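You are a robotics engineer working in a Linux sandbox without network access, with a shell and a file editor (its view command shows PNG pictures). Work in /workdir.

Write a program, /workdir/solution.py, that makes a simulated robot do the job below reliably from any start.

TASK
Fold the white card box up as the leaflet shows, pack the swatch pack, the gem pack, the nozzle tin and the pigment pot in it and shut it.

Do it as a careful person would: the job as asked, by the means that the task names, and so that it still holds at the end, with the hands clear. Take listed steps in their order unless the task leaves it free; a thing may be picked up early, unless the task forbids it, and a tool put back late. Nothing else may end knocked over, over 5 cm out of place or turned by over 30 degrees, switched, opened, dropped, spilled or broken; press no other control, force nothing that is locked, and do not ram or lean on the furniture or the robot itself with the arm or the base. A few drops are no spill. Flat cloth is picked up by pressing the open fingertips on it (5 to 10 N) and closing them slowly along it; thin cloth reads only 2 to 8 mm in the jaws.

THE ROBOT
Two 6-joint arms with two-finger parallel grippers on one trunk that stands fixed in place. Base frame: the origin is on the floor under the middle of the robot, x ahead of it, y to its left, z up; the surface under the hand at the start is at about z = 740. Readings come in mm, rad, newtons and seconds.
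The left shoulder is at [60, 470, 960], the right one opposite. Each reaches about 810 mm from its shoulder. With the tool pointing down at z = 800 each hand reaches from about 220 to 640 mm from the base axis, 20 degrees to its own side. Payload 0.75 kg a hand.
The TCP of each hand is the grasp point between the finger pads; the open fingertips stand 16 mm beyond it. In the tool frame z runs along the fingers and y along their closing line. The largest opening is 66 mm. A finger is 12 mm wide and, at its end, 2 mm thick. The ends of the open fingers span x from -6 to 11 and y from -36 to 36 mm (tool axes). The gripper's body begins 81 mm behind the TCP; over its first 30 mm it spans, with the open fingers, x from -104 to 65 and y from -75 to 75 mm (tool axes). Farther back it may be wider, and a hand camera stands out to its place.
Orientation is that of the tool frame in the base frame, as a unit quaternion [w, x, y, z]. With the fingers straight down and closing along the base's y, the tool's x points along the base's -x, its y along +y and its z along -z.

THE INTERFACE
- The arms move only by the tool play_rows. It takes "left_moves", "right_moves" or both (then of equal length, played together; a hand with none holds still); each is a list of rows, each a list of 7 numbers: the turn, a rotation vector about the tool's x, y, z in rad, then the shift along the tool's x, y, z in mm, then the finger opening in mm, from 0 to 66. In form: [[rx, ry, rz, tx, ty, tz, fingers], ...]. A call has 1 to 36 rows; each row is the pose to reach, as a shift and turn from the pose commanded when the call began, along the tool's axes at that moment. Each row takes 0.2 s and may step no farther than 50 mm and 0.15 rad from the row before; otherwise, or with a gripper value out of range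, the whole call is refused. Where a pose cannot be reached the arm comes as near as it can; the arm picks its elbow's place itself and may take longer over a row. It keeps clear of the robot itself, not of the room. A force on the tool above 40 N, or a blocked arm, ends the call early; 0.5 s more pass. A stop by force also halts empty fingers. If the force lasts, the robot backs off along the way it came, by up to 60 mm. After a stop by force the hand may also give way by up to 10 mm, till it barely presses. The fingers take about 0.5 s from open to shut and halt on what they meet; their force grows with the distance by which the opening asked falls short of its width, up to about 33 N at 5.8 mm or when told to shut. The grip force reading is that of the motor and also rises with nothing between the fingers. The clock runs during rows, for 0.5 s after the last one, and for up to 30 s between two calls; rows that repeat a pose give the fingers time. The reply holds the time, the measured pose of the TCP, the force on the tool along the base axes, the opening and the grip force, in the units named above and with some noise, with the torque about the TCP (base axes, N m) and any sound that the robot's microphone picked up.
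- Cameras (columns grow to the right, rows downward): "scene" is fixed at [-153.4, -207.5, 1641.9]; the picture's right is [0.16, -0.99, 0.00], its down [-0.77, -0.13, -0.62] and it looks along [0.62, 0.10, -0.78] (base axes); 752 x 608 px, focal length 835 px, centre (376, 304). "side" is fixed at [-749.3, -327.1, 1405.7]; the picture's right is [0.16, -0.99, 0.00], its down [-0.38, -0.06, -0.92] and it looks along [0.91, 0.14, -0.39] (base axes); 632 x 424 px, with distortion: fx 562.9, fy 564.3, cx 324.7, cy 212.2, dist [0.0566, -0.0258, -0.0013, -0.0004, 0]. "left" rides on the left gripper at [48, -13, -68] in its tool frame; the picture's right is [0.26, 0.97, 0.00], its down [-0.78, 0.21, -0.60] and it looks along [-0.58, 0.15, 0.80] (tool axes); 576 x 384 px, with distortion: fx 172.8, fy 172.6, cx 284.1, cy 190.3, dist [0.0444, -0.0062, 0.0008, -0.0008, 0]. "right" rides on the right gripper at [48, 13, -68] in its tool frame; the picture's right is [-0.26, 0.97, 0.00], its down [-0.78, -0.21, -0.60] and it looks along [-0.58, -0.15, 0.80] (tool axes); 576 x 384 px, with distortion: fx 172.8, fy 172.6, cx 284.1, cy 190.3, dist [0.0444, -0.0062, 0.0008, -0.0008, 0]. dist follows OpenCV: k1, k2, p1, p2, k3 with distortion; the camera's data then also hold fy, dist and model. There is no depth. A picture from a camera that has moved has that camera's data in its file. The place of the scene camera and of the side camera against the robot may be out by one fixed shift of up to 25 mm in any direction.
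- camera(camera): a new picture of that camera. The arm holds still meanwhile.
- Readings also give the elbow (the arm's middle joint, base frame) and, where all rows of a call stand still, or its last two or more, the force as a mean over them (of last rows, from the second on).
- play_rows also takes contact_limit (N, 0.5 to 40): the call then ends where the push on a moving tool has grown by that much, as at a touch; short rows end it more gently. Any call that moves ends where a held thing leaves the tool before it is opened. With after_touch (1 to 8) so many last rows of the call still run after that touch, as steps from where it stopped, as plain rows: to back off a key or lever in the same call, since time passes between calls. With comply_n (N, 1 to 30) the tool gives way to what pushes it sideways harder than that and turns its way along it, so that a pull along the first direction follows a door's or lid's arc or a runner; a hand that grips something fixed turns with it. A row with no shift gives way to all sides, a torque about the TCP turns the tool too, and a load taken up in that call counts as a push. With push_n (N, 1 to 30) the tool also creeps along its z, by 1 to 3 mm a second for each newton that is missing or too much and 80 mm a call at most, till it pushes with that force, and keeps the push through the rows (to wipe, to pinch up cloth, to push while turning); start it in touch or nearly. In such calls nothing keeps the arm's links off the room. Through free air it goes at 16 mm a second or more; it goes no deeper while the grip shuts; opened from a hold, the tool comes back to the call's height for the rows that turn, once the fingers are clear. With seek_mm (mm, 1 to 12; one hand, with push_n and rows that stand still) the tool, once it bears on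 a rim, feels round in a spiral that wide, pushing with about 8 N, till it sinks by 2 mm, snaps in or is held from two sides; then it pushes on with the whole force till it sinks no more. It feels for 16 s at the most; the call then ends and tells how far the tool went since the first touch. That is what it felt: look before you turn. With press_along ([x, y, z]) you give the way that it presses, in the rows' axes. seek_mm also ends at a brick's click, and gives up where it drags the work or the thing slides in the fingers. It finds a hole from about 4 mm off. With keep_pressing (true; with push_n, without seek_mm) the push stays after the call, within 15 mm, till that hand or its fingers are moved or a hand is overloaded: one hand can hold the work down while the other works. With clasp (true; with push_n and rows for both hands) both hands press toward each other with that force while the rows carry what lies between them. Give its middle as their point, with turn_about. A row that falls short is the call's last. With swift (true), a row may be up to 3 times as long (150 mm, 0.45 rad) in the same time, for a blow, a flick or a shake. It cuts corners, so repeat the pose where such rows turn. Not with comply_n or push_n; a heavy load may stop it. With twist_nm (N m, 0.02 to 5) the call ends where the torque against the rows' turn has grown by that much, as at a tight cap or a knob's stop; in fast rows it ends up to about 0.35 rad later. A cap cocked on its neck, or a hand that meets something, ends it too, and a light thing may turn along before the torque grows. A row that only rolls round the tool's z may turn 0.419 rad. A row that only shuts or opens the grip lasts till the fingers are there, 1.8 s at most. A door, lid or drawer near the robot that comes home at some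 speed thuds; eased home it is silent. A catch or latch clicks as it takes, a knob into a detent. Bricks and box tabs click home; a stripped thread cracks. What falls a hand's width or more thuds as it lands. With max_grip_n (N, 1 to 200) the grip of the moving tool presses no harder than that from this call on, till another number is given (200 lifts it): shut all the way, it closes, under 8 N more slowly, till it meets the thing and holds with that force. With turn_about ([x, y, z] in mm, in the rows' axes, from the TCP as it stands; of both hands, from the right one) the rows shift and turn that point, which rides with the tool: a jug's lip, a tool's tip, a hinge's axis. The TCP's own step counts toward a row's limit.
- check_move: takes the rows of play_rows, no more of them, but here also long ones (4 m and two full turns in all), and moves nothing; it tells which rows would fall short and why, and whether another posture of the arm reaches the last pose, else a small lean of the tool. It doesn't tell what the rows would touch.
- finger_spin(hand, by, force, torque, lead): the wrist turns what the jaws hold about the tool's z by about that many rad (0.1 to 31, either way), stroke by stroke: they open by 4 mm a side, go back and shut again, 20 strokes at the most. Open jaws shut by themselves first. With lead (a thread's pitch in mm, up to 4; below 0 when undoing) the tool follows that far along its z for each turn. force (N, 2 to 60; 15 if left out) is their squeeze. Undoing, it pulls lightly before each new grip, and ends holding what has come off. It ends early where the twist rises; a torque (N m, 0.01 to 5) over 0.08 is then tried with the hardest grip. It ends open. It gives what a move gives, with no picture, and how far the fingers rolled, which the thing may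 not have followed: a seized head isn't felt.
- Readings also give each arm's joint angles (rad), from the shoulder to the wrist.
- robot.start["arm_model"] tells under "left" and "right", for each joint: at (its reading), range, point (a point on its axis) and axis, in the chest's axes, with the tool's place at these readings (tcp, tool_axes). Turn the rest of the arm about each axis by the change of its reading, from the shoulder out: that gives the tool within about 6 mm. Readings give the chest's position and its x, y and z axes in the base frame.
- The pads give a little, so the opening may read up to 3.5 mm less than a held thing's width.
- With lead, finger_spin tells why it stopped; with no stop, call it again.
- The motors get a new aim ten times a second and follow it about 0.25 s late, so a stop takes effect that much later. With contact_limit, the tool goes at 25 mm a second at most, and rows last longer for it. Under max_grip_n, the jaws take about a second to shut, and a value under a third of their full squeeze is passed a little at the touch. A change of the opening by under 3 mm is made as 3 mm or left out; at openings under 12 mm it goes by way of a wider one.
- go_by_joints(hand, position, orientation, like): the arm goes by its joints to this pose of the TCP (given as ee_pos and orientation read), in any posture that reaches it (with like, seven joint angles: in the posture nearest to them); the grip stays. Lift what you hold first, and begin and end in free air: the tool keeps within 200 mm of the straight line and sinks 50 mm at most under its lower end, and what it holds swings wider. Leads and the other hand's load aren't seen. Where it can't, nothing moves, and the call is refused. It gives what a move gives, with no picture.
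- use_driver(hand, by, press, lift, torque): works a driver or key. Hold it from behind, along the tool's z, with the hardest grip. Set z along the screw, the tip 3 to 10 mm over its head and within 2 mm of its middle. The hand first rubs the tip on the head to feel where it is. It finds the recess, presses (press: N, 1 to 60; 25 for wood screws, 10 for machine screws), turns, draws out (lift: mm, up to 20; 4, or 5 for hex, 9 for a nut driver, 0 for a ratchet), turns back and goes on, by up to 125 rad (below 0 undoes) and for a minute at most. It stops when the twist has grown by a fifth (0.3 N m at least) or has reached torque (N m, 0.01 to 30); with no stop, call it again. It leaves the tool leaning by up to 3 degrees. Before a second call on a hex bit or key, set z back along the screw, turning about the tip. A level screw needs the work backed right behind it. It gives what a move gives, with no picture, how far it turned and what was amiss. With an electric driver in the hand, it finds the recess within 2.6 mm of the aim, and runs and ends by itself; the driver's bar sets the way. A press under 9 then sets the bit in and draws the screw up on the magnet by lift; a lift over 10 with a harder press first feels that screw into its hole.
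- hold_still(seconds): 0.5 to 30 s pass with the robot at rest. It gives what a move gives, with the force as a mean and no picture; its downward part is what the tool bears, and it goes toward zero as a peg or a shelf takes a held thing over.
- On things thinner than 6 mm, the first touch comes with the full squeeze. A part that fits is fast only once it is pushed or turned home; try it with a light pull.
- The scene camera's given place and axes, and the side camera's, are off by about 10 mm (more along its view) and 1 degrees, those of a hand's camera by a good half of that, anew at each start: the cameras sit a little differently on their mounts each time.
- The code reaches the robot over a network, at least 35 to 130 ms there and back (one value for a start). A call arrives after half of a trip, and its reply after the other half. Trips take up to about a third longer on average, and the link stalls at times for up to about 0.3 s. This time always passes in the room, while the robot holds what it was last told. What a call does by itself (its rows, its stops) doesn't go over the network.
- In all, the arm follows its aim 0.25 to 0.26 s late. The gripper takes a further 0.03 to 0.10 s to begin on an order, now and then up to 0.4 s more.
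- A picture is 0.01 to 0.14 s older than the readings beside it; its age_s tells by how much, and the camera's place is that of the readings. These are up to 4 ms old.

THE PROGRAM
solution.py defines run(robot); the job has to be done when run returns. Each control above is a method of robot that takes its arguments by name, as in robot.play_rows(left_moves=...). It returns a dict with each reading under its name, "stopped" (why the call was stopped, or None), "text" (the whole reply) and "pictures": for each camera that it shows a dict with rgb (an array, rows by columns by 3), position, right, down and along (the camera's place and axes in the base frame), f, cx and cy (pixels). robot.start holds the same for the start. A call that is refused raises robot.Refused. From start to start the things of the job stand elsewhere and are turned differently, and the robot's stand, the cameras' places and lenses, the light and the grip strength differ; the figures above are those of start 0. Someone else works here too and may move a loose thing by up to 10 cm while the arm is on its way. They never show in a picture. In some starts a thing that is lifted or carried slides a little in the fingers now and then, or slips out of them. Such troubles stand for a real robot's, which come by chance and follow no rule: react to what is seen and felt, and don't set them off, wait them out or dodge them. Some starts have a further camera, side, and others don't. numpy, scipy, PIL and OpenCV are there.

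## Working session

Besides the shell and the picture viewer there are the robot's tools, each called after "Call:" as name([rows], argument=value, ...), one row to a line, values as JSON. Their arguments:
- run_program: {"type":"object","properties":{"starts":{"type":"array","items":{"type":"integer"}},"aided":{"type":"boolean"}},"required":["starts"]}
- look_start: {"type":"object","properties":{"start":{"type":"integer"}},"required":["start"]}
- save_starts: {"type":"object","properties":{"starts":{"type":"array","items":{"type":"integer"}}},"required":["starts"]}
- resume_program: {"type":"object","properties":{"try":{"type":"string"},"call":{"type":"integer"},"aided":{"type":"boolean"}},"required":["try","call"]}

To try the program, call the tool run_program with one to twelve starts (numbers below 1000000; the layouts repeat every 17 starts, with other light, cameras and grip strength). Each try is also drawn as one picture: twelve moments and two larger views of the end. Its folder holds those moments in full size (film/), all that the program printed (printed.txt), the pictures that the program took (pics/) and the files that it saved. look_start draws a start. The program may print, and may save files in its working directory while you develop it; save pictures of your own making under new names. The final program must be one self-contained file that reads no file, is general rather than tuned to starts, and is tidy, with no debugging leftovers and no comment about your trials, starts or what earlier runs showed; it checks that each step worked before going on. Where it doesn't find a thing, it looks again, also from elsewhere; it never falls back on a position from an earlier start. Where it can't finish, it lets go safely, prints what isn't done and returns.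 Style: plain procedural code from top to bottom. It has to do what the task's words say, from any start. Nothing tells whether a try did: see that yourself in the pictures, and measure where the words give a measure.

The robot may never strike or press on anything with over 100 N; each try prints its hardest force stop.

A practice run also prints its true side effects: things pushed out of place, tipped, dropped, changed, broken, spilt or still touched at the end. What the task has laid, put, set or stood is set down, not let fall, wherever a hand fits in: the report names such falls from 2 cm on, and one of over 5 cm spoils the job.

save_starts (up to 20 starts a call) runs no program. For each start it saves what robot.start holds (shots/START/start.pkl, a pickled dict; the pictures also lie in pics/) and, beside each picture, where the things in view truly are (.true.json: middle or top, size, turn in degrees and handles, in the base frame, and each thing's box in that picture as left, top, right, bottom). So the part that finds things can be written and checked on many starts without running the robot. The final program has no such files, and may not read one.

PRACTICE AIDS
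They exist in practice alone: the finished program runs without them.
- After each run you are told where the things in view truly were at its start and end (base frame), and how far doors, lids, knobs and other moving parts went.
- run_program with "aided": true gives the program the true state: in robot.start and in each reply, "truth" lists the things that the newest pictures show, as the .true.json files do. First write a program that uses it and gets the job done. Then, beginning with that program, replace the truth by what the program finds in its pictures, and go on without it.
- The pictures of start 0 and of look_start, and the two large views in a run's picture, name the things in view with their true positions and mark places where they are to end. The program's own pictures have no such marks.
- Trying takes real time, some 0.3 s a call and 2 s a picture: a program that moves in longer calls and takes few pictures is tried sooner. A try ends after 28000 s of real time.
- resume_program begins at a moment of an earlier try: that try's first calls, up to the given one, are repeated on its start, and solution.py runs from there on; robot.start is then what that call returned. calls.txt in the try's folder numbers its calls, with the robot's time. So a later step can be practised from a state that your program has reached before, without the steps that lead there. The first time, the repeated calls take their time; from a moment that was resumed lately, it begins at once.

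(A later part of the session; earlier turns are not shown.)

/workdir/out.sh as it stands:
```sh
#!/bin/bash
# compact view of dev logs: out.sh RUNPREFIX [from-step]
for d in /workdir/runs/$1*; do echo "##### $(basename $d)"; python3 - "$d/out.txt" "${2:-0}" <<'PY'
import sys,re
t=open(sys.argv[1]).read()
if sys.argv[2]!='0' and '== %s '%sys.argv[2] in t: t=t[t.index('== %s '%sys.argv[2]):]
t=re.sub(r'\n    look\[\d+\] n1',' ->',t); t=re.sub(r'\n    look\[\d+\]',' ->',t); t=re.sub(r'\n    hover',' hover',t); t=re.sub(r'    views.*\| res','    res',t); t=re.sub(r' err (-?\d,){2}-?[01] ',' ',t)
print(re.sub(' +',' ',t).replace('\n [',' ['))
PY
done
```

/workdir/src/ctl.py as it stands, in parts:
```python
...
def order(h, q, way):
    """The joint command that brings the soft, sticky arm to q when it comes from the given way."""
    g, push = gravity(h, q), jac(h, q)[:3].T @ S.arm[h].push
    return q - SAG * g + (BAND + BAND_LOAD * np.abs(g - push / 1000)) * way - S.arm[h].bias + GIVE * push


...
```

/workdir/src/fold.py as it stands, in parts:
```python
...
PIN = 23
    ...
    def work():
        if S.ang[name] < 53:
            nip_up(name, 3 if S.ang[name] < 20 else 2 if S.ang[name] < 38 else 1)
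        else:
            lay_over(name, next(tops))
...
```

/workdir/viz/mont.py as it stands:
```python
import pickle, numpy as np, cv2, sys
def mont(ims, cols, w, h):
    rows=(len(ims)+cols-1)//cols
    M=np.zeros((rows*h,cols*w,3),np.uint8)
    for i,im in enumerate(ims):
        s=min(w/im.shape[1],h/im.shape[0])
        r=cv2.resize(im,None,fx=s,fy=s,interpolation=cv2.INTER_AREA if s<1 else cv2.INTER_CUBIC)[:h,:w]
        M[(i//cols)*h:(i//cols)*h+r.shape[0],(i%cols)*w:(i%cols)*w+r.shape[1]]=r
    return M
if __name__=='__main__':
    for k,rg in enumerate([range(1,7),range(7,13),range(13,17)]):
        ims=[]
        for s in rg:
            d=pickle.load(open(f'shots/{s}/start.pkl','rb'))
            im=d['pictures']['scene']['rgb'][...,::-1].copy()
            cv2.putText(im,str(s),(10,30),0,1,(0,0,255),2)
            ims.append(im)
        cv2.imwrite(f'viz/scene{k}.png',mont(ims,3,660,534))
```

Call:
run_program(starts=[8,29,18], aided=true)

```text
start 8: the program ran to its end; ended at 1071 s after 520 calls; force stops 2, the hardest at 46 N; side effects: none; picture: runs/054_start8/film.png
truly, at the start (base frame, mm): white card box middle [451.0, -26.0, 741.0], turned -178.0 degrees; swatch pack middle [340.0, 253.0, 750.0], turned -175.0 degrees; white card box inside top [451.0, -28.0, 743.0], turned -178.0 degrees; gem pack middle [545.0, 210.0, 750.0], turned -103.0 degrees; nozzle tin middle [527.0, 305.0, 750.0], turned 120.0 degrees; pigment pot middle [620.0, 288.0, 751.0], turned -149.0 degrees; white card box right side middle [338.0, -31.0, 741.0], turned to -0.0 degrees (shut 90.0, open 0.0); white card box right back ear middle [343.0, -133.0, 741.0], turned to 0.0 degrees (shut 90.0, open 0.0); white card box right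 front ear middle [334.0, 72.0, 741.0], turned to -0.0 degrees (shut 90.0, open 0.0); white card box back wall middle [456.0, -129.0, 741.0], turned to -0.0 degrees (shut 90.0, open 0.0); white card box front wall middle [447.0, 77.0, 741.0], turned to -0.0 degrees (shut 90.0, open 0.0); white card box wall top middle [446.0, 107.0, 741.0], turned to -0.0 degrees (shut 90.0, open 0.0); white card box inner wall middle [445.0, 137.0, 741.0], turned to -0.0 degrees (shut 90.0, open 0.0); white card box right lid wing middle [358.0, -234.0, 741.0], turned to 0.0 degrees (shut 90.0, open 0.0); white card box left side middle [564.0, -21.0, 741.0], turned to -0.0 degrees (shut 90.0, open 0.0); white card box lid middle [460.0, -227.0, 741.0], turned to 0.0 degrees (shut 90.0, open 0.0)
truly, at the end (base frame, mm): white card box middle [423.0, -9.0, 742.0], turned 176.0 degrees; swatch pack middle [340.0, 253.0, 750.0], turned -175.0 degrees; white card box inside top [423.0, -10.0, 743.0], turned 176.0 degrees; gem pack middle [428.0, 403.0, 750.0], turned 170.0 degrees; nozzle tin middle [527.0, 305.0, 750.0], turned 120.0 degrees; pigment pot middle [620.0, 288.0, 751.0], turned -149.0 degrees; white card box inner wall middle [428.0, 75.0, 801.0], turned to 60.3 degrees (shut 90.0, open 0.0); white card box wall top middle [429.0, 99.0, 787.0], turned to 43.3 degrees (shut 90.0, open 0.0); white card box right front ear middle [366.0, 70.0, 772.0], turned to 86.1 degrees (shut 90.0, open 0.0); white card box front wall middle [428.0, 84.0, 763.0], turned to 53.2 degrees (shut 90.0, open 0.0); white card box left front ear middle [488.0, 61.0, 772.0], turned to 90.2 degrees (shut 90.0, open 0.0); white card box right side middle [332.0, -3.0, 768.0], turned to 80.9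 degrees (shut 90.0, open 0.0); white card box left side middle [512.0, -14.0, 768.0], turned to 82.6 degrees (shut 90.0, open 0.0); white card box right back ear middle [356.0, -82.0, 772.0], turned to 82.6 degrees (shut 90.0, open 0.0); white card box left back ear middle [479.0, -84.0, 772.0], turned to 92.2 degrees (shut 90.0, open 0.0); white card box back wall middle [416.0, -112.0, 742.0], turned to 0.0 degrees (shut 90.0, open 0.0)
truly, parts that move: white card box right side turns from 90 (shut) to 0 (open) degrees: -0 at the start, -0 to 138.9 on the way, 80.9 at the end; white card box right back ear turns from 90 (shut) to 0 (open) degrees: 0 at the start, -8.7 to 146.3 on the way, 82.6 at the end; white card box right front ear turns from 90 (shut) to 0 (open) degrees: -0 at the start, -8.7 to 151.4 on the way, 86.1 at the end; white card box back wall turns from 90 (shut) to 0 (open) degrees: -0 at the start, -0 to 2.1 on the way, 0 at the end; white card box front wall turns from 90 (shut) to 0 (open) degrees: -0 at the start, -0.1 to 93.2 on the way, 53.2 at the end; white card box wall top turns from 90 (shut) to 0 (open) degrees: -0 at the start, -0.2 to 84.7 on the way, 43.3 at the end; white card box inner wall turns from 90 (shut) to 0 (open) degrees: -0 at the start, -0 to 102.3 on the way, 60.3 at the end; white card box right lid wing turns from 90 (shut) to 0 (open) degrees: 0 at the start, 0 to 0 on the way, 0 at the end
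 the measured one
    look[519] n2 418,-13,86 err -5,-4,-0 fw=54/53 top=42/43 in=61/60
FAIL Trouble('the front wall does not lock') fold_front:1817 < steps:1926 < harness:1936
== fail call 520 t 1071

start 29: the program ran to its end; ended at 1060 s after 629 calls; force stops 0; side effects: none; picture: runs/054_start29/film.png
truly, at the start (base frame, mm): white card box middle [286.0, -304.0, 741.0], turned 118.0 degrees; swatch pack middle [359.0, -69.0, 750.0], turned -8.0 degrees; white card box inside top [285.0, -305.0, 743.0], turned 118.0 degrees; gem pack middle [521.0, -199.0, 750.0], turned -26.0 degrees; nozzle tin middle [477.0, 36.0, 750.0], turned 62.0 degrees; pigment pot middle [424.0, 100.0, 751.0], turned -35.0 degrees; white card box front wall middle [378.0, -256.0, 741.0], turned to -0.0 degrees (shut 90.0, open 0.0); white card box left side middle [338.0, -404.0, 741.0], turned to -0.0 degrees (shut 90.0, open 0.0); white card box wall top middle [404.0, -242.0, 741.0], turned to -0.0 degrees (shut 90.0, open 0.0); white card box left front ear middle [429.0, -357.0, 741.0], turned to -0.0 degrees (shut 90.0, open 0.0); white card box inner wall middle [430.0, -229.0, 741.0], turned to -0.0 degrees (shut 90.0, open 0.0); white card box right side middle [234.0, -204.0, 741.0], turned to -0.0 degrees (shut 90.0, open 0.0); white card box back wall middle [194.0, -352.0, 741.0], turned to -0.0 degrees (shut 90.0, open 0.0); white card box right front ear middle [325.0, -156.0, 741.0], turned to -0.0 degrees (shut 90.0, open 0.0); box leaflet middle [501.0, -502.0, 873.0], turned -149.0 degrees; white card box left back ear middle [247.0, -452.0, 741.0], turned to 0.0 degrees (shut 90.0, open 0.0)
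truly, at the end (base frame, mm): white card box middle [286.0, -304.0, 741.0], turned 118.0 degrees; swatch pack middle [333.0, -74.0, 750.0], turned 2.0 degrees; white card box inside top [285.0, -305.0, 743.0], turned 118.0 degrees; gem pack middle [521.0, -199.0, 750.0], turned -26.0 degrees; nozzle tin middle [477.0, 36.0, 750.0], turned 62.0 degrees; pigment pot middle [424.0, 100.0, 751.0], turned -35.0 degrees; white card box back wall middle [194.0, -352.0, 741.0], turned to -0.0 degrees (shut 90.0, open 0.0); white card box right back ear middle [143.0, -251.0, 741.0], turned to 0.0 degrees (shut 90.0, open 0.0); white card box right side middle [234.0, -204.0, 741.0], turned to -0.0 degrees (shut 90.0, open 0.0); white card box left back ear middle [247.0, -452.0, 741.0], turned to 0.0 degrees (shut 90.0, open 0.0); white card box lid middle [108.0, -397.0, 741.0], turned to 0.0 degrees (shut 90.0, open 0.0); white card box left side middle [338.0, -404.0, 741.0], turned to -0.0 degrees (shut 90.0, open 0.0); white card box front wall middle [378.0, -256.0, 741.0], turned to -0.0 degrees (shut 90.0, open 0.0); white card box left lid wing middle [152.0, -489.0, 741.0], turned to 0.0 degrees (shut 90.0, open 0.0); white card box right front ear middle [325.0, -156.0, 741.0], turned to -0.0 degrees (shut 90.0, open 0.0); white card box wall top middle [404.0, -242.0, 741.0], turned to -0.0 degrees (shut 90.0, open 0.0)
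truly, parts that move: white card box front wall turns from 90 (shut) to 0 (open) degrees: -0 at the start, -0 to -0 on the way, -0 at the end; white card box left side turns from 90 (shut) to 0 (open) degrees: -0 at the start, -0 to -0 on the way, -0 at the end; white card box wall top turns from 90 (shut) to 0 (open) degrees: -0 at the start, -0 to -0 on the way, -0 at the end; white card box left front ear turns from 90 (shut) to 0 (open) degrees: -0 at the start, -0 to -0 on the way, -0 at the end; white card box inner wall turns from 90 (shut) to 0 (open) degrees: -0 at the start, -0 to -0 on the way, -0 at the end; white card box right side turns from 90 (shut) to 0 (open) degrees: -0 at the start, -0 to -0 on the way, -0 at the end; white card box back wall turns from 90 (shut) to 0 (open) degrees: -0 at the start, -0 to -0 on the way, -0 at the end; white card box right front ear turns from 90 (shut) to 0 (open) degrees: -0 at the start, -0 to -0 on the way, -0 at the end
n the way
    look[628] n1 293,-305,27 err 7,-1,-1 
FAIL Trouble('the box does not slide into place') persist:1453 < slide:1407 < centre_blank:1791 < steps:1926 < harness:1936
== fail call 629 t 1060

start 18: the program ran to its end; ended at 918 s after 428 calls; force stops 2, the hardest at 40 N; side effects: none; picture: runs/054_start18/film.png
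truly, at the start (base frame, mm): white card box middle [295.0, -124.0, 741.0], turned 122.0 degrees; swatch pack middle [549.0, 33.0, 750.0], turned -81.0 degrees; white card box inside top [294.0, -125.0, 743.0], turned 122.0 degrees; gem pack middle [694.0, 204.0, 750.0], turned -44.0 degrees; nozzle tin middle [624.0, 91.0, 750.0], turned 75.0 degrees; pigment pot middle [484.0, 101.0, 751.0], turned -91.0 degrees; white card box left side middle [356.0, -220.0, 741.0], turned to -0.0 degrees (shut 90.0, open 0.0); white card box front wall middle [383.0, -69.0, 741.0], turned to -0.0 degrees (shut 90.0, open 0.0); white card box back wall middle [208.0, -179.0, 741.0], turned to -0.0 degrees (shut 90.0, open 0.0); white card box left front ear middle [442.0, -165.0, 741.0], turned to -0.0 degrees (shut 90.0, open 0.0); white card box wall top middle [408.0, -53.0, 741.0], turned to -0.0 degrees (shut 90.0, open 0.0); white card box left back ear middle [269.0, -274.0, 741.0], turned to 0.0 degrees (shut 90.0, open 0.0); white card box right front ear middle [322.0, 26.0, 741.0], turned to -0.0 degrees (shut 90.0, open 0.0); white card box right side middle [235.0, -28.0, 741.0], turned to -0.0 degrees (shut 90.0, open 0.0); white card box inner wall middle [433.0, -38.0, 741.0], turned to -0.0 degrees (shut 90.0, open 0.0); white card box lid middle [125.0, -231.0, 741.0], turned to -0.0 degrees (shut 90.0, open 0.0)
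truly, at the end (base frame, mm): white card box middle [398.0, 19.0, 742.0], turned 160.0 degrees; swatch pack middle [554.0, 276.0, 750.0], turned -111.0 degrees; white card box inside top [398.0, 17.0, 743.0], turned 160.0 degrees; gem pack middle [694.0, 204.0, 750.0], turned -44.0 degrees; nozzle tin middle [625.0, 251.0, 750.0], turned 54.0 degrees; pigment pot middle [601.0, 350.0, 751.0], turned 26.0 degrees; white card box right back ear middle [312.0, -30.0, 775.0], turned to 86.6 degrees (shut 90.0, open 0.0); white card box left back ear middle [467.0, -115.0, 754.0], turned to -1.6 degrees (shut 90.0, open 0.0); white card box back wall middle [363.0, -78.0, 742.0], turned to -0.0 degrees (shut 90.0, open 0.0); white card box left side middle [501.0, -18.0, 755.0], turned to 29.2 degrees (shut 90.0, open 0.0); white card box left front ear middle [512.0, 55.0, 780.0], turned to 91.3 degrees (shut 90.0, open 0.0); white card box right side middle [310.0, 51.0, 767.0], turned to 75.4 degrees (shut 90.0, open 0.0); white card box lid middle [330.0, -170.0, 741.0], turned to 0.0 degrees (shut 90.0, open 0.0); white card box left lid wing middle [425.0, -208.0, 742.0], turned to 0.1 degrees (shut 90.0, open 0.0); white card box right front ear middle [362.0, 110.0, 775.0], turned to 89.2 degrees (shut 90.0, open 0.0); white card box right lid wing middle [233.0, -139.0, 742.0], turned to 0.1 degrees (shut 90.0, open 0.0)
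truly, parts that move: white card box left side turns from 90 (shut) to 0 (open) degrees: -0 at the start, -0 to 138.8 on the way, 29.2 at the end; white card box front wall turns from 90 (shut) to 0 (open) degrees: -0 at the start, -0 to 0.2 on the way, 0.1 at the end; white card box back wall turns from 90 (shut) to 0 (open) degrees: -0 at the start, -0.1 to -0 on the way, -0 at the end; white card box left front ear turns from 90 (shut) to 0 (open) degrees: -0 at the start, -8.5 to 160.4 on the way, 91.3 at the end; white card box wall top turns from 90 (shut) to 0 (open) degrees: -0 at the start, -0 to 0.1 on the way, 0.1 at the end; white card box left back ear turns from 90 (shut) to 0 (open) degrees: 0 at the start, -8.5 to 1.1 on the way, -1.6 at the end; white card box right front ear turns from 90 (shut) to 0 (open) degrees: -0 at the start, -10.1 to 157 on the way, 89.2 at the end; white card box right side turns from 90 (shut) to 0 (open) degrees: -0 at the start, -0 to 139.5 on the way, 75.4 at the end
old_ear B-
    look[427] n2 396,19,70 err -2,-0,0 S-=42/29 B-=-4/-2
FAIL Trouble('the left back ear does not stay in') persist:1453 < fold_ears:1802 < steps:1926 < harness:1936
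== fail call 428 t 918
```

```bash
cd /workdir && ./out.sh 054
```

```text
##### 054_start18
 [2] overview 
 res 0.1,0.3,0.6 z740.0
 res 0.7,0.9,1.0,1.9,0.2,1.9,1.5,0.5 z739.8
 items swa -4,-1:0 gem -1,-0:0 noz -5,1 pig -2,-1 | leaflet 512,-269,740 walls 3
== 1 call 32 t 93 [32] slide_leg  [32] carry_item swatch pack hover l ['-3,2:0'] to 548,278,740 [48] carry_item pigment pot hover l ['-4,2'] to 596,350,740 -> 352,-45,36  [77] slide_leg -> 407,20,74  [98] slide_leg  [98] carry_item nozzle tin hover l ['-3,2'] to 620,254,740 -> 401,19,79 
 res 0.7,1.0,1.2,2.2,0.3,1.5,1.8,1.2,0.5,0.9,1.6,1.6,1.0,1.1,1.0,0.7 z739.2
== 2 call 156 t 353 [156] nip_up S+ 3
 ## 173 stopped in row 4 (left hand): the force on the tool passed its limit at 40 N (the readings
Trying again: stopped in row 4 (left hand): the force on the tool passed its limit at 40 N (the readings are from after the stop); the commanded pose is now the measured one -> 404,16,79 S+=33/33 [179] nip_up S+ 2 -> 403,12,79 S+=73/74 [198] lay_over S+ 148 -> 408,15,79 S+=79/80 [215] lay_over S+ 153 -> 414,15,79 S+=82/82 [229] nip_up S- 3 -> 411,15,79 S-=60/60 [255] lay_over S- 148 -> 407,16,78 S-=77/77 [269] lay_over S- 153 -> 401,17,79 S-=82/82
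== 3 call 283 t 589 [283] fold_ear F+ -> 399,17,79 S+=75/74 F+=89/90 [302] fold_ear F- -> 401,18,79 S-=70/69 F-=91/92 [321] fold_ear B+ -> 401,16,79 S+=75/75 B+=88/87 [339] fold_ear B-
 ## 350 stopped in row 4 (left hand): the force on the tool passed its limit at 40 N (the readings
Trying again: stopped in row 4 (left hand): the force on the tool passed its limit at 40 N (the readings are from after the stop); the commanded pose is now the measured one -> 394,20,70 S-=46/40 B-=-1/1 [361] fold_ear B- -> n2 394,20,70 S-=43/29 B-=-4/-2 [381] fold_ear B- -> n3 395,20,71 S-=43/29 B-=-3/-2 [405] fold_ear B- -> n2 396,19,70 S-=42/29 B-=-4/-2
FAIL Trouble('the left back ear does not stay in') persist:1453 < fold_ears:1802 < steps:1926 < harness:1936
== fail call 428 t 918

##### 054_start29
 [2] overview 
 res 0.1,0.6,0.8,0.9 z740.4
 res 0.7,0.9,0.6,1.1,0.8,0.6,0.9,1.2,0.9 z740.2
 items swa 8,-4:1 gem 9,-1:0 noz 6,-4 pig 10,-5 | leaflet 457,-429,740 walls 3
== 1 call 32 t 91 [32] slide_leg  [32] carry_item swatch pack hover r ['9,-4:0'] to 308,-826,740
Trying again: no way is free for the right hand -> 293,-305,27  [49] carry_item swatch pack hover r ['9,-5:0'] to 308,-826,740
Trying again: no way is free for the right hand -> 292,-306,27  [66] carry_item swatch pack hover r ['9,-4:0'] to 308,-826,740
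Trying again: no way is free for the right hand -> 293,-305,27  [83] carry_item swatch pack hover r ['9,-4:0'] to 308,-826,740
Trying again: no way is free for the right hand -> 292,-306,27 
Trying again: the swatch pack lies in the way -> 293,-306,27  [103] slide_leg  [103] carry_item swatch pack hover r ['9,-4:0'] to 308,-826,740
Trying again: no way is free for the right hand -> 292,-306,27  [121] carry_item swatch pack hover r ['9,-5:0'] to 308,-826,740
Trying again: no way is free for the right hand -> 292,-306,27  [139] carry_item swatch pack hover r ['8,-5:0'] to 308,-826,740
Trying again: no way is free for the right hand -> 293,-306,27  [156] carry_item swatch pack hover r ['9,-4:0'] to 308,-826,740
Trying again: no way is free for the right hand -> 293,-305,27 
Trying again: the swatch pack lies in the way -> 293,-305,27  [175] slide_leg  [175] carry_item swatch pack hover r ['9,-4:0'] to 308,-826,740
Trying again: no way is free for the right hand -> 293,-305,27  [192] carry_item swatch pack hover r ['8,-4:0'] to 308,-826,740
Trying again: no way is free for the right hand -> 292,-306,27  [212] carry_item swatch pack hover r ['9,-4:0'] to 308,-826,740
Trying again: no way is free for the right hand -> 293,-305,27  [229] carry_item swatch pack hover r ['8,-4:0'] to 308,-826,740
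Trying again: no way is free for the right hand -> 293,-305,27 
Trying again: the swatch pack lies in the way -> 292,-306,27  [249] slide_leg  [249] carry_item swatch pack hover r ['9,-4:0'] to 308,-826,740
Trying again: no way is free for the right hand -> 293,-307,27  [266] carry_item swatch pack hover r ['9,-4:0'] to 308,-826,740
Trying again: no way is free for the right hand -> 293,-306,27  [286] carry_item swatch pack hover r ['9,-5:0'] to 308,-826,740
Trying again: no way is free for the right hand -> 292,-306,27  [304] carry_item swatch pack hover r ['9,-4:0'] to 308,-826,740
Trying again: no way is free for the right hand -> 292,-306,27 
Trying again: the swatch pack lies in the way -> 292,-306,27  [323] slide_leg  [323] carry_item swatch pack hover r ['8,-4:0'] to 308,-826,740
Trying again: no way is free for the right hand -> 292,-306,27  [343] carry_item swatch pack hover r ['8,-4:0'] to 308,-826,740
Trying again: no way is free for the right hand -> 292,-305,27  [361] carry_item swatch pack hover r ['8,-4:0'] to 308,-826,740
Trying again: no way is free for the right hand -> 294,-304,27  [378] carry_item swatch pack hover r ['9,-4:0'] to 308,-826,740
Trying again: no way is free for the right hand -> 292,-307,27 
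Trying again: the swatch pack lies in the way -> 293,-306,27  [397] slide_leg  [397] carry_item swatch pack hover r ['9,-4:0'] to 308,-826,740
Trying again: no way is free for the right hand -> 292,-306,27  [416] carry_item swatch pack hover r ['8,-5:0'] to 308,-826,740
Trying again: no way is free for the right hand -> 293,-306,27  [434] carry_item swatch pack hover r ['8,-4:0'] to 308,-826,740
Trying again: no way is free for the right hand -> n2 292,-306,27  [456] carry_item swatch pack hover r ['8,-4:0'] to 308,-826,740
Trying again: no way is free for the right hand -> 292,-306,27 
Trying again: the swatch pack lies in the way -> 293,-306,27  [477] slide_leg  [477] carry_item swatch pack hover r ['9,-4:0'] to 308,-826,740
Trying again: no way is free for the right hand -> 292,-306,27  [495] carry_item swatch pack hover r ['9,-4:0'] to 308,-826,740
Trying again: no way is free for the right hand -> 293,-306,27  [515] carry_item swatch pack hover r ['9,-4:0'] to 308,-826,740
Trying again: no way is free for the right hand -> 292,-306,27  [535] carry_item swatch pack hover r ['8,-4:0'] to 308,-826,740
Trying again: no way is free for the right hand -> 292,-307,27 
Trying again: the swatch pack lies in the way -> 293,-306,27  [555] slide_leg  [555] carry_item swatch pack hover r ['8,-4:0'] to 308,-826,740
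Trying again: no way is free for the right hand -> 293,-306,27  [573] carry_item swatch pack hover r ['9,-5:0'] to 308,-826,740
Trying again: no way is free for the right hand -> 292,-306,27  [590] carry_item swatch pack hover r ['8,-5:0'] to 308,-826,740
Trying again: no way is free for the right hand -> 293,-306,27  [608] carry_item swatch pack hover r ['8,-4:0'] to 308,-826,740
Trying again: no way is free for the right hand -> 292,-306,27 
Trying again: the swatch pack lies in the way -> 293,-305,27 
FAIL Trouble('the box does not slide into place') persist:1453 < slide:1407 < centre_blank:1791 < steps:1926 < harness:1936
== fail call 629 t 1060

##### 054_start8
 [2] overview 
 res 0.2,0.4,0.5,0.1,0.5 z739.6
 res 0.5,0.4,0.6,0.4,0.6,0.4,1.1,1.1,0.7,0.5,0.5 z740.0
 items swa -2,-2:0 gem -2,-4:-2 noz -5,-5 pig -1,-5 | leaflet 678,-34,740 walls 3
== 1 call 30 t 65 [30] slide_leg  [30] carry_item gem pack hover l ['-3,-5:0'] to 428,398,740 -> 414,2,95  [60] slide_leg -> 403,4,93 
 res 0.6,0.4,0.7,0.4,0.6,0.5,1.2,1.1,0.7,0.5,0.6,0.4,1.1,0.8,1.2,0.8,0.5,1.1,0.4 z740.1
== 2 call 101 t 216 [101] nip_up S+ 3 -> 404,2,92 S+=61/61 [127] lay_over S+ 148 -> 406,2,92 S+=78/78 [142] lay_over S+ 153 -> 410,-0,92 S+=82/82 [157] nip_up S- 3 [157] slide_leg -> 403,-9,87 -> 401,-10,87 S-=64/65 [201] lay_over S- 148 -> 400,-10,87 S-=79/79 [217] lay_over S- 153 -> 395,-9,87 S-=82/82
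== 3 call 234 t 473 [234] fold_ear F+ -> 395,-8,87 S+=68/68 F+=86/86 [256] fold_ear F- -> 395,-8,87 S-=73/72 F-=91/93 [275] fold_ear B+ -> 396,-8,87 S+=70/69 B+=84/83 [294] fold_ear B- -> 395,-7,87 S-=70/70 B-=95/93
== 4 call 313 t 660 [313] raise_front  [313] nip_up in 1 36 -> 396,-8,87 fw=-1/-0 in=22/16 [330] raise_front -> 395,-7,87 fw=47/45 in=16/20 [350] lay_over S+ 93 -> 400,-7,87 S+=83/82 [363] lay_over S- 93 -> 414,-6,87 S+=86/82 S-=80/80 in=15/19 [376] lock_front 
Trying again: the tabs did not click -> n2 409,-15,87 S-=83/83 F-=94/89 fw=54/53 top=41/48 in=30/24 [416] lock_front 
Trying again: the tabs did not click -> n2 409,-12,88 fw=58/53 top=15/48 in=73/60 [459] lock_front 
 ## 476 stopped in row 1 (left hand): the force on the tool passed its limit at 44 N (the readings
Trying again: stopped in row 1 (left hand): the force on the tool passed its limit at 44 N (the readings are from after the stop); the commanded pose is now the measured one -> n2 413,-12,87 fw=53/53 top=51/45 in=53/60 [489] lock_front 
 ## 506 stopped in row 1 (left hand): the force on the tool passed its limit at 46 N (the readings
Trying again: stopped in row 1 (left hand): the force on the tool passed its limit at 46 N (the readings are from after the stop); the commanded pose is now the measured one -> n2 418,-13,86 fw=54/53 top=42/43 in=61/60
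FAIL Trouble('the front wall does not lock') fold_front:1817 < steps:1926 < harness:1936
== fail call 520 t 1071
```

```bash
cd /workdir
python3 viz/lg.py 054_start8 379 412 | cut -c1-190
```

```text
379 move<arrive<press<lock |l 374,124,328 miss 2.6,2.5,-1.4 F 0,0,0 w65.5/66 f0 |r -30,44,13 miss 0.6,0.7,1.1 F 2,-1,3 w27.2/26 f0 
380 move<press<lock_front |r -30,44,4 miss -0.3,1.3,1.0 F -3,2,4 w27.2/26 f0 
381 lean<press<lock_front |r -30,45,3 miss -0.2,1.4,0.5 F 5,-4,22 w27.2/26 f0 
382 swing<travel<lock_fron |l 175,-30,129 miss -1.0,0.1,3.4 F 2,4,1 w29.8/30 f0 
383 move<lock_front<fold_f |l 175,-29,67 miss -1.0,1.1,0.8 F 0,-2,2 w29.8/30 f0 
384 settle<lock_front<fold |l 175,-30,67 miss -0.7,-0.1,1.4 F -0,-1,2 w29.8/30 f0 
385 move<lock_front<fold_f |l 77,-34,63 miss 4.5,-4.0,-0.1 F 8,6,3 w48.0/48 f0 
386 move<lock_front<fold_f |l 58,-35,60 miss -14.2,-5.1,43.7 F -2,3,30 w21.5/14 f10 
387 set_grip<lock_front<fo |l 61,-39,61 miss -11.3,-8.9,44.7 F 0,2,25 w0.0/0 f18 
388 wait<lock_front<fold_f 
389 lean<lock_front<fold_f 
390 lean<lock_front<fold_f 
391 move<lift_off<lock_fro |r -33,47,8 miss -2.4,3.6,-1.1 F 1,0,-3 w27.2/26 f0 
392 move<lift_off<lock_fro |r -27,44,74 miss 3.3,0.9,1.5 F 0,0,-3 w27.2/26 f0 
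393 swing<travel<lock_fron |l 61,-39,59 miss -11.7,-8.9,43.1 F -3,-1,30 w0.0/0 f17 |r 35,79,216 miss -35.9,17.1,117.7 F 1,0,1 w0.0/0 f8 
394 swing<travel<lock_fron |r 72,62,99 miss 1.2,0.5,0.7 F -8,2,1 w0.0/0 f8 
395 move<arrive<lock_front |r 70,61,65 miss -0.6,-1.2,-1.1 F 1,1,2 w0.0/0 f9 
396 move<lock_front<fold_f |r 70,60,59 miss -0.4,-2.0,1.1 F 1,0,3 w0.0/0 f8 
397 lean<lock_front<fold_f |l 61,-39,59 miss -11.9,-9.3,42.2 F -2,0,23 w0.0/0 f17 |r 70,60,57 miss -0.5,-1.9,-0.1 F 2,-2,21 w0.0/0 f9 
398 set_grip<lock_front<fo 
399 wait<lock_front<fold_f |r 70,60,57 miss -0.4,-1.8,-0.7 F 5,-3,21 w0.0/0 f9 
400 lean<lock_front<fold_f |r 70,60,56 miss -0.4,-1.7,-1.1 F 6,-2,27 w0.0/0 f8 
401 set_grip<lock_front<fo 
402 wait<lock_front<fold_f |l 61,-39,57 miss -11.9,-9.3,40.6 F -3,2,22 w0.0/0 f18 |r 70,60,56 miss -0.6,-1.7,-1.7 F 6,-3,27 w0.0/0 f9 
403 move<lift_off<lock_fro |r 68,61,64 miss -2.6,-1.3,0.2 F -0,-1,-2 w0.0/0 f9 
404 move<lift_off<lock_fro |r 72,60,130 miss 1.8,-2.2,3.0 F -0,-0,-3 w0.0/0 f8 
405 lean<lock_front<fold_f |r 73,60,132 miss 2.1,-2.4,4.9 F 1,-0,-3 w0.0/0 f9 
406 set_grip<lock_front<fo |l 64,-39,57 miss -8.3,-9.3,41.0 F 7,9,14 w30.5/30 f1 |r 73,60,133 miss 2.3,-2.4,5.3 F 0,-0,-3 w0.0/0 f9 
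407 move<lift_off<lock_fro |l 65,-39,57 miss -7.3,-9.3,34.7 F 1,2,8 w30.2/30 f1 |r 73,60,134 miss 2.6,-2.4,6.0 F 1,-1,-2 w0.0/0 f9 
408 move<lift_off<lock_fro |l 74,-33,88 miss 0.9,-2.9,1.5 F 1,1,-2 w30.0/30 f0 |r 73,59,134 miss 2.8,-2.8,6.9 F -0,-1,-3 w0.0/0 f9 
409 set_grip<let_go<fold_f |l 72,-35,94 miss -1.1,-1.9,6.3 F -9,-10,-1 w40.0/40 f0 |r 73,59,135 miss 2.8,-2.8,7.7 F 1,-0,-1 w0.0/0 f8 
410 move<lift_off<let_go<f |l 72,-35,99 miss -1.4,-2.2,4.8 F -5,-5,-2 w40.0/40 f0 |r 73,59,136 miss 3.0,-2.9,8.2 F 2,0,-2 w0.0/0 f8 
411 move<lift_off<let_go<f |l 73,-34,107 miss -0.0,-1.1,2.0 F 1,1,-2 w40.0/40 f0 
412 swing<travel<park<look |l 73,-35,110 miss -0.2,-1.7,5.5 F -6,-7,-0 w40.0/40 f0 |r -375,103,328 miss 0.3,4.6,-0.7 F -1,3,-4 w0.0/0 f8 
```

```bash
cd /workdir && grep -h -A16 "in=" runs/043_start8/printed.txt | cut -c1-170 | tail -22; python3 viz/lg.py 054_start18 167 174 left | cut -c1-150;  python3 viz/lg.py 054_start18 341 351 | cut -c1-190
```

```text
[370]  t=682: [ 419.   19. -263.] S+=84 S-=84 F+=82 F-=84 B+=85 B-=84 fw=45 top=1 in=19 bw=0
  rolled S+=84.6 S-=84.6 fw=90.6 top=36.1 in=104.0 w21.5 f22.5 r -30,43,3 miss 0.3,0.2,0.4 F -2,-1,20 w26
  pinched S+=87.6 S-=87.7 fw=90.5 top=58.7 in=120.6 w18.5 f20.3 r -30,43,3 miss 0.3,0.2,0.4 F -3,3,24 w26
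  leaned S+=87.7 S-=87.8 fw=90.5 top=60.0 in=119.5 w8.0 f22.2 r -30,42,3 miss 0.3,-0.4,0.5 F -0,-1,23 w26
== mark over call 397 t 730.2
   ## 400 heard click, click
  20 10 S+=89.0 S-=89.0 fw=89.6 top=87.2 in=93.3 w9.5 f9.3 r 72,62,56 miss 1.6,0.3,-1.3 F 1,3,24 w0
  28 6 S+=89.2 S-=89.2 fw=89.5 top=90.3 in=90.2 w9.2 f5.8 r 72,62,56 miss 1.3,0.4,-2.0 F -4,2,29 w0
  28 3 S+=89.2 S-=89.2 fw=89.5 top=90.4 in=90.1 w9.5 f2.7 r 72,62,56 miss 1.5,0.4,-1.9 F -5,3,31 w0
  off S+=89.2 S-=89.2 fw=89.5 top=90.4 in=90.1 w9.2 f2.9 r 75,62,132 miss 4.6,0.3,4.7 F -1,0,-3 w0
  20 S+=89.2 S-=89.2 fw=89.5 top=88.8 in=90.4 w20.2 f0.0 r 75,62,133 miss 4.7,0.0,5.6 F 1,0,-3 w0
167 move<nip_up<work |l 55,118,3 miss 0.3,1.3,1.0 F -0,0,14 w64.5/66 f0 
168 move<nip_up<work |l 55,110,3 miss 0.6,2.6,0.3 F 3,5,20 w47.9/0 f6 
169 move<nip_up<work |l 55,110,3 miss 0.6,2.5,0.3 F 1,4,24 w47.9/0 f10 
170 move<nip_up<work |l 55,101,20 miss -0.5,2.2,1.7 F 5,9,21 w46.3/0 f9 
171 wait<nip_up<work<persi |l 55,101,21 miss -0.6,2.2,1.8 F 5,9,22 w46.3/0 f9 
172 move<nip_up<work |l 54,117,3 miss -0.6,0.3,0.7 F -3,-3,10 w65.8/66 f0 
173 move<nip_up<work |l 55,110,3 miss 0.2,5.9,0.9 F -2,-0,7 w49.8/0 f0 
174 set_grip<let_go<persis |l 54,109,4 miss -0.3,-0.9,1.0 F 1,2,-0 w59.9/60 f0 
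341 camera left
342 move<arrive<press<hold |l 32,19,14 miss 1.2,-0.9,1.7 F -1,-1,3 w60.1/60 f0 |r -407,1,330 miss -0.6,-2.3,1.2 F 1,-1,-1 w46.1/46 f0 
343 settle<arrive<press<ho |l 30,20,12 miss -0.2,-0.0,-0.8 F -2,-1,1 w60.1/60 f0 
344 move<press<hold_for<fo |l 31,19,5 miss 0.1,-1.0,1.3 F 3,3,4 w60.1/60 f0 
345 lean<press<hold_for<fo |l 31,19,4 miss -0.1,-1.2,0.7 F 1,3,19 w60.1/60 f0 
346 swing<travel<hold_for< |r -115,-85,83 miss -0.2,1.0,0.9 F -4,4,1 w46.1/46 f0 
347 move<arrive<hold_for<f |r -114,-105,33 miss 1.2,-19.4,18.0 F -3,-7,10 w47.5/46 f5 
348 settle<arrive<hold_for |l 31,21,4 miss 0.2,1.3,0.6 F 4,5,20 w59.6/60 f0 |r -125,-95,8 miss -9.9,-9.2,-7.8 F -6,-11,9 w47.5/46 f5 
349 settle<arrive<hold_for |r -124,-89,12 miss -9.1,-2.8,-3.1 F -15,-10,5 w47.9/46 f6 
350 settle<arrive<hold_for |l 31,22,4 miss 0.8,1.8,0.9 F 2,4,5 w59.8/60 f0 |r -113,-80,16 miss 2.7,5.7,0.7 F 1,-0,-2 w46.1/46 f0 
351 set_grip<let_go<persis |l 31,21,6 miss -0.7,-1.0,1.1 F 1,2,-0 w65.9/66 f0 |r -113,-81,16 miss -0.4,-0.5,0.2 F 0,-2,-1 w46.1/46 f0 
```

```bash
cd /workdir && wc -l src/*.py && cat mk.sh
```

```text
   97 src/box.py
  167 src/ctl.py
   87 src/dev.py
    1 src/expA.py
  139 src/find.py
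  308 src/fold.py
   91 src/job.py
  154 src/kin.py
  106 src/look.py
  238 src/plan.py
  125 src/see.py
  326 src/task.py
  101 src/vis.py
 1940 total
#!/bin/bash
cd /workdir; cat src/{kin,ctl,box,vis,see,find,plan,look,task,fold,job}.py ${1:+src/dev.py} $1 > solution.py; python3 -m py_compile solution.py
```

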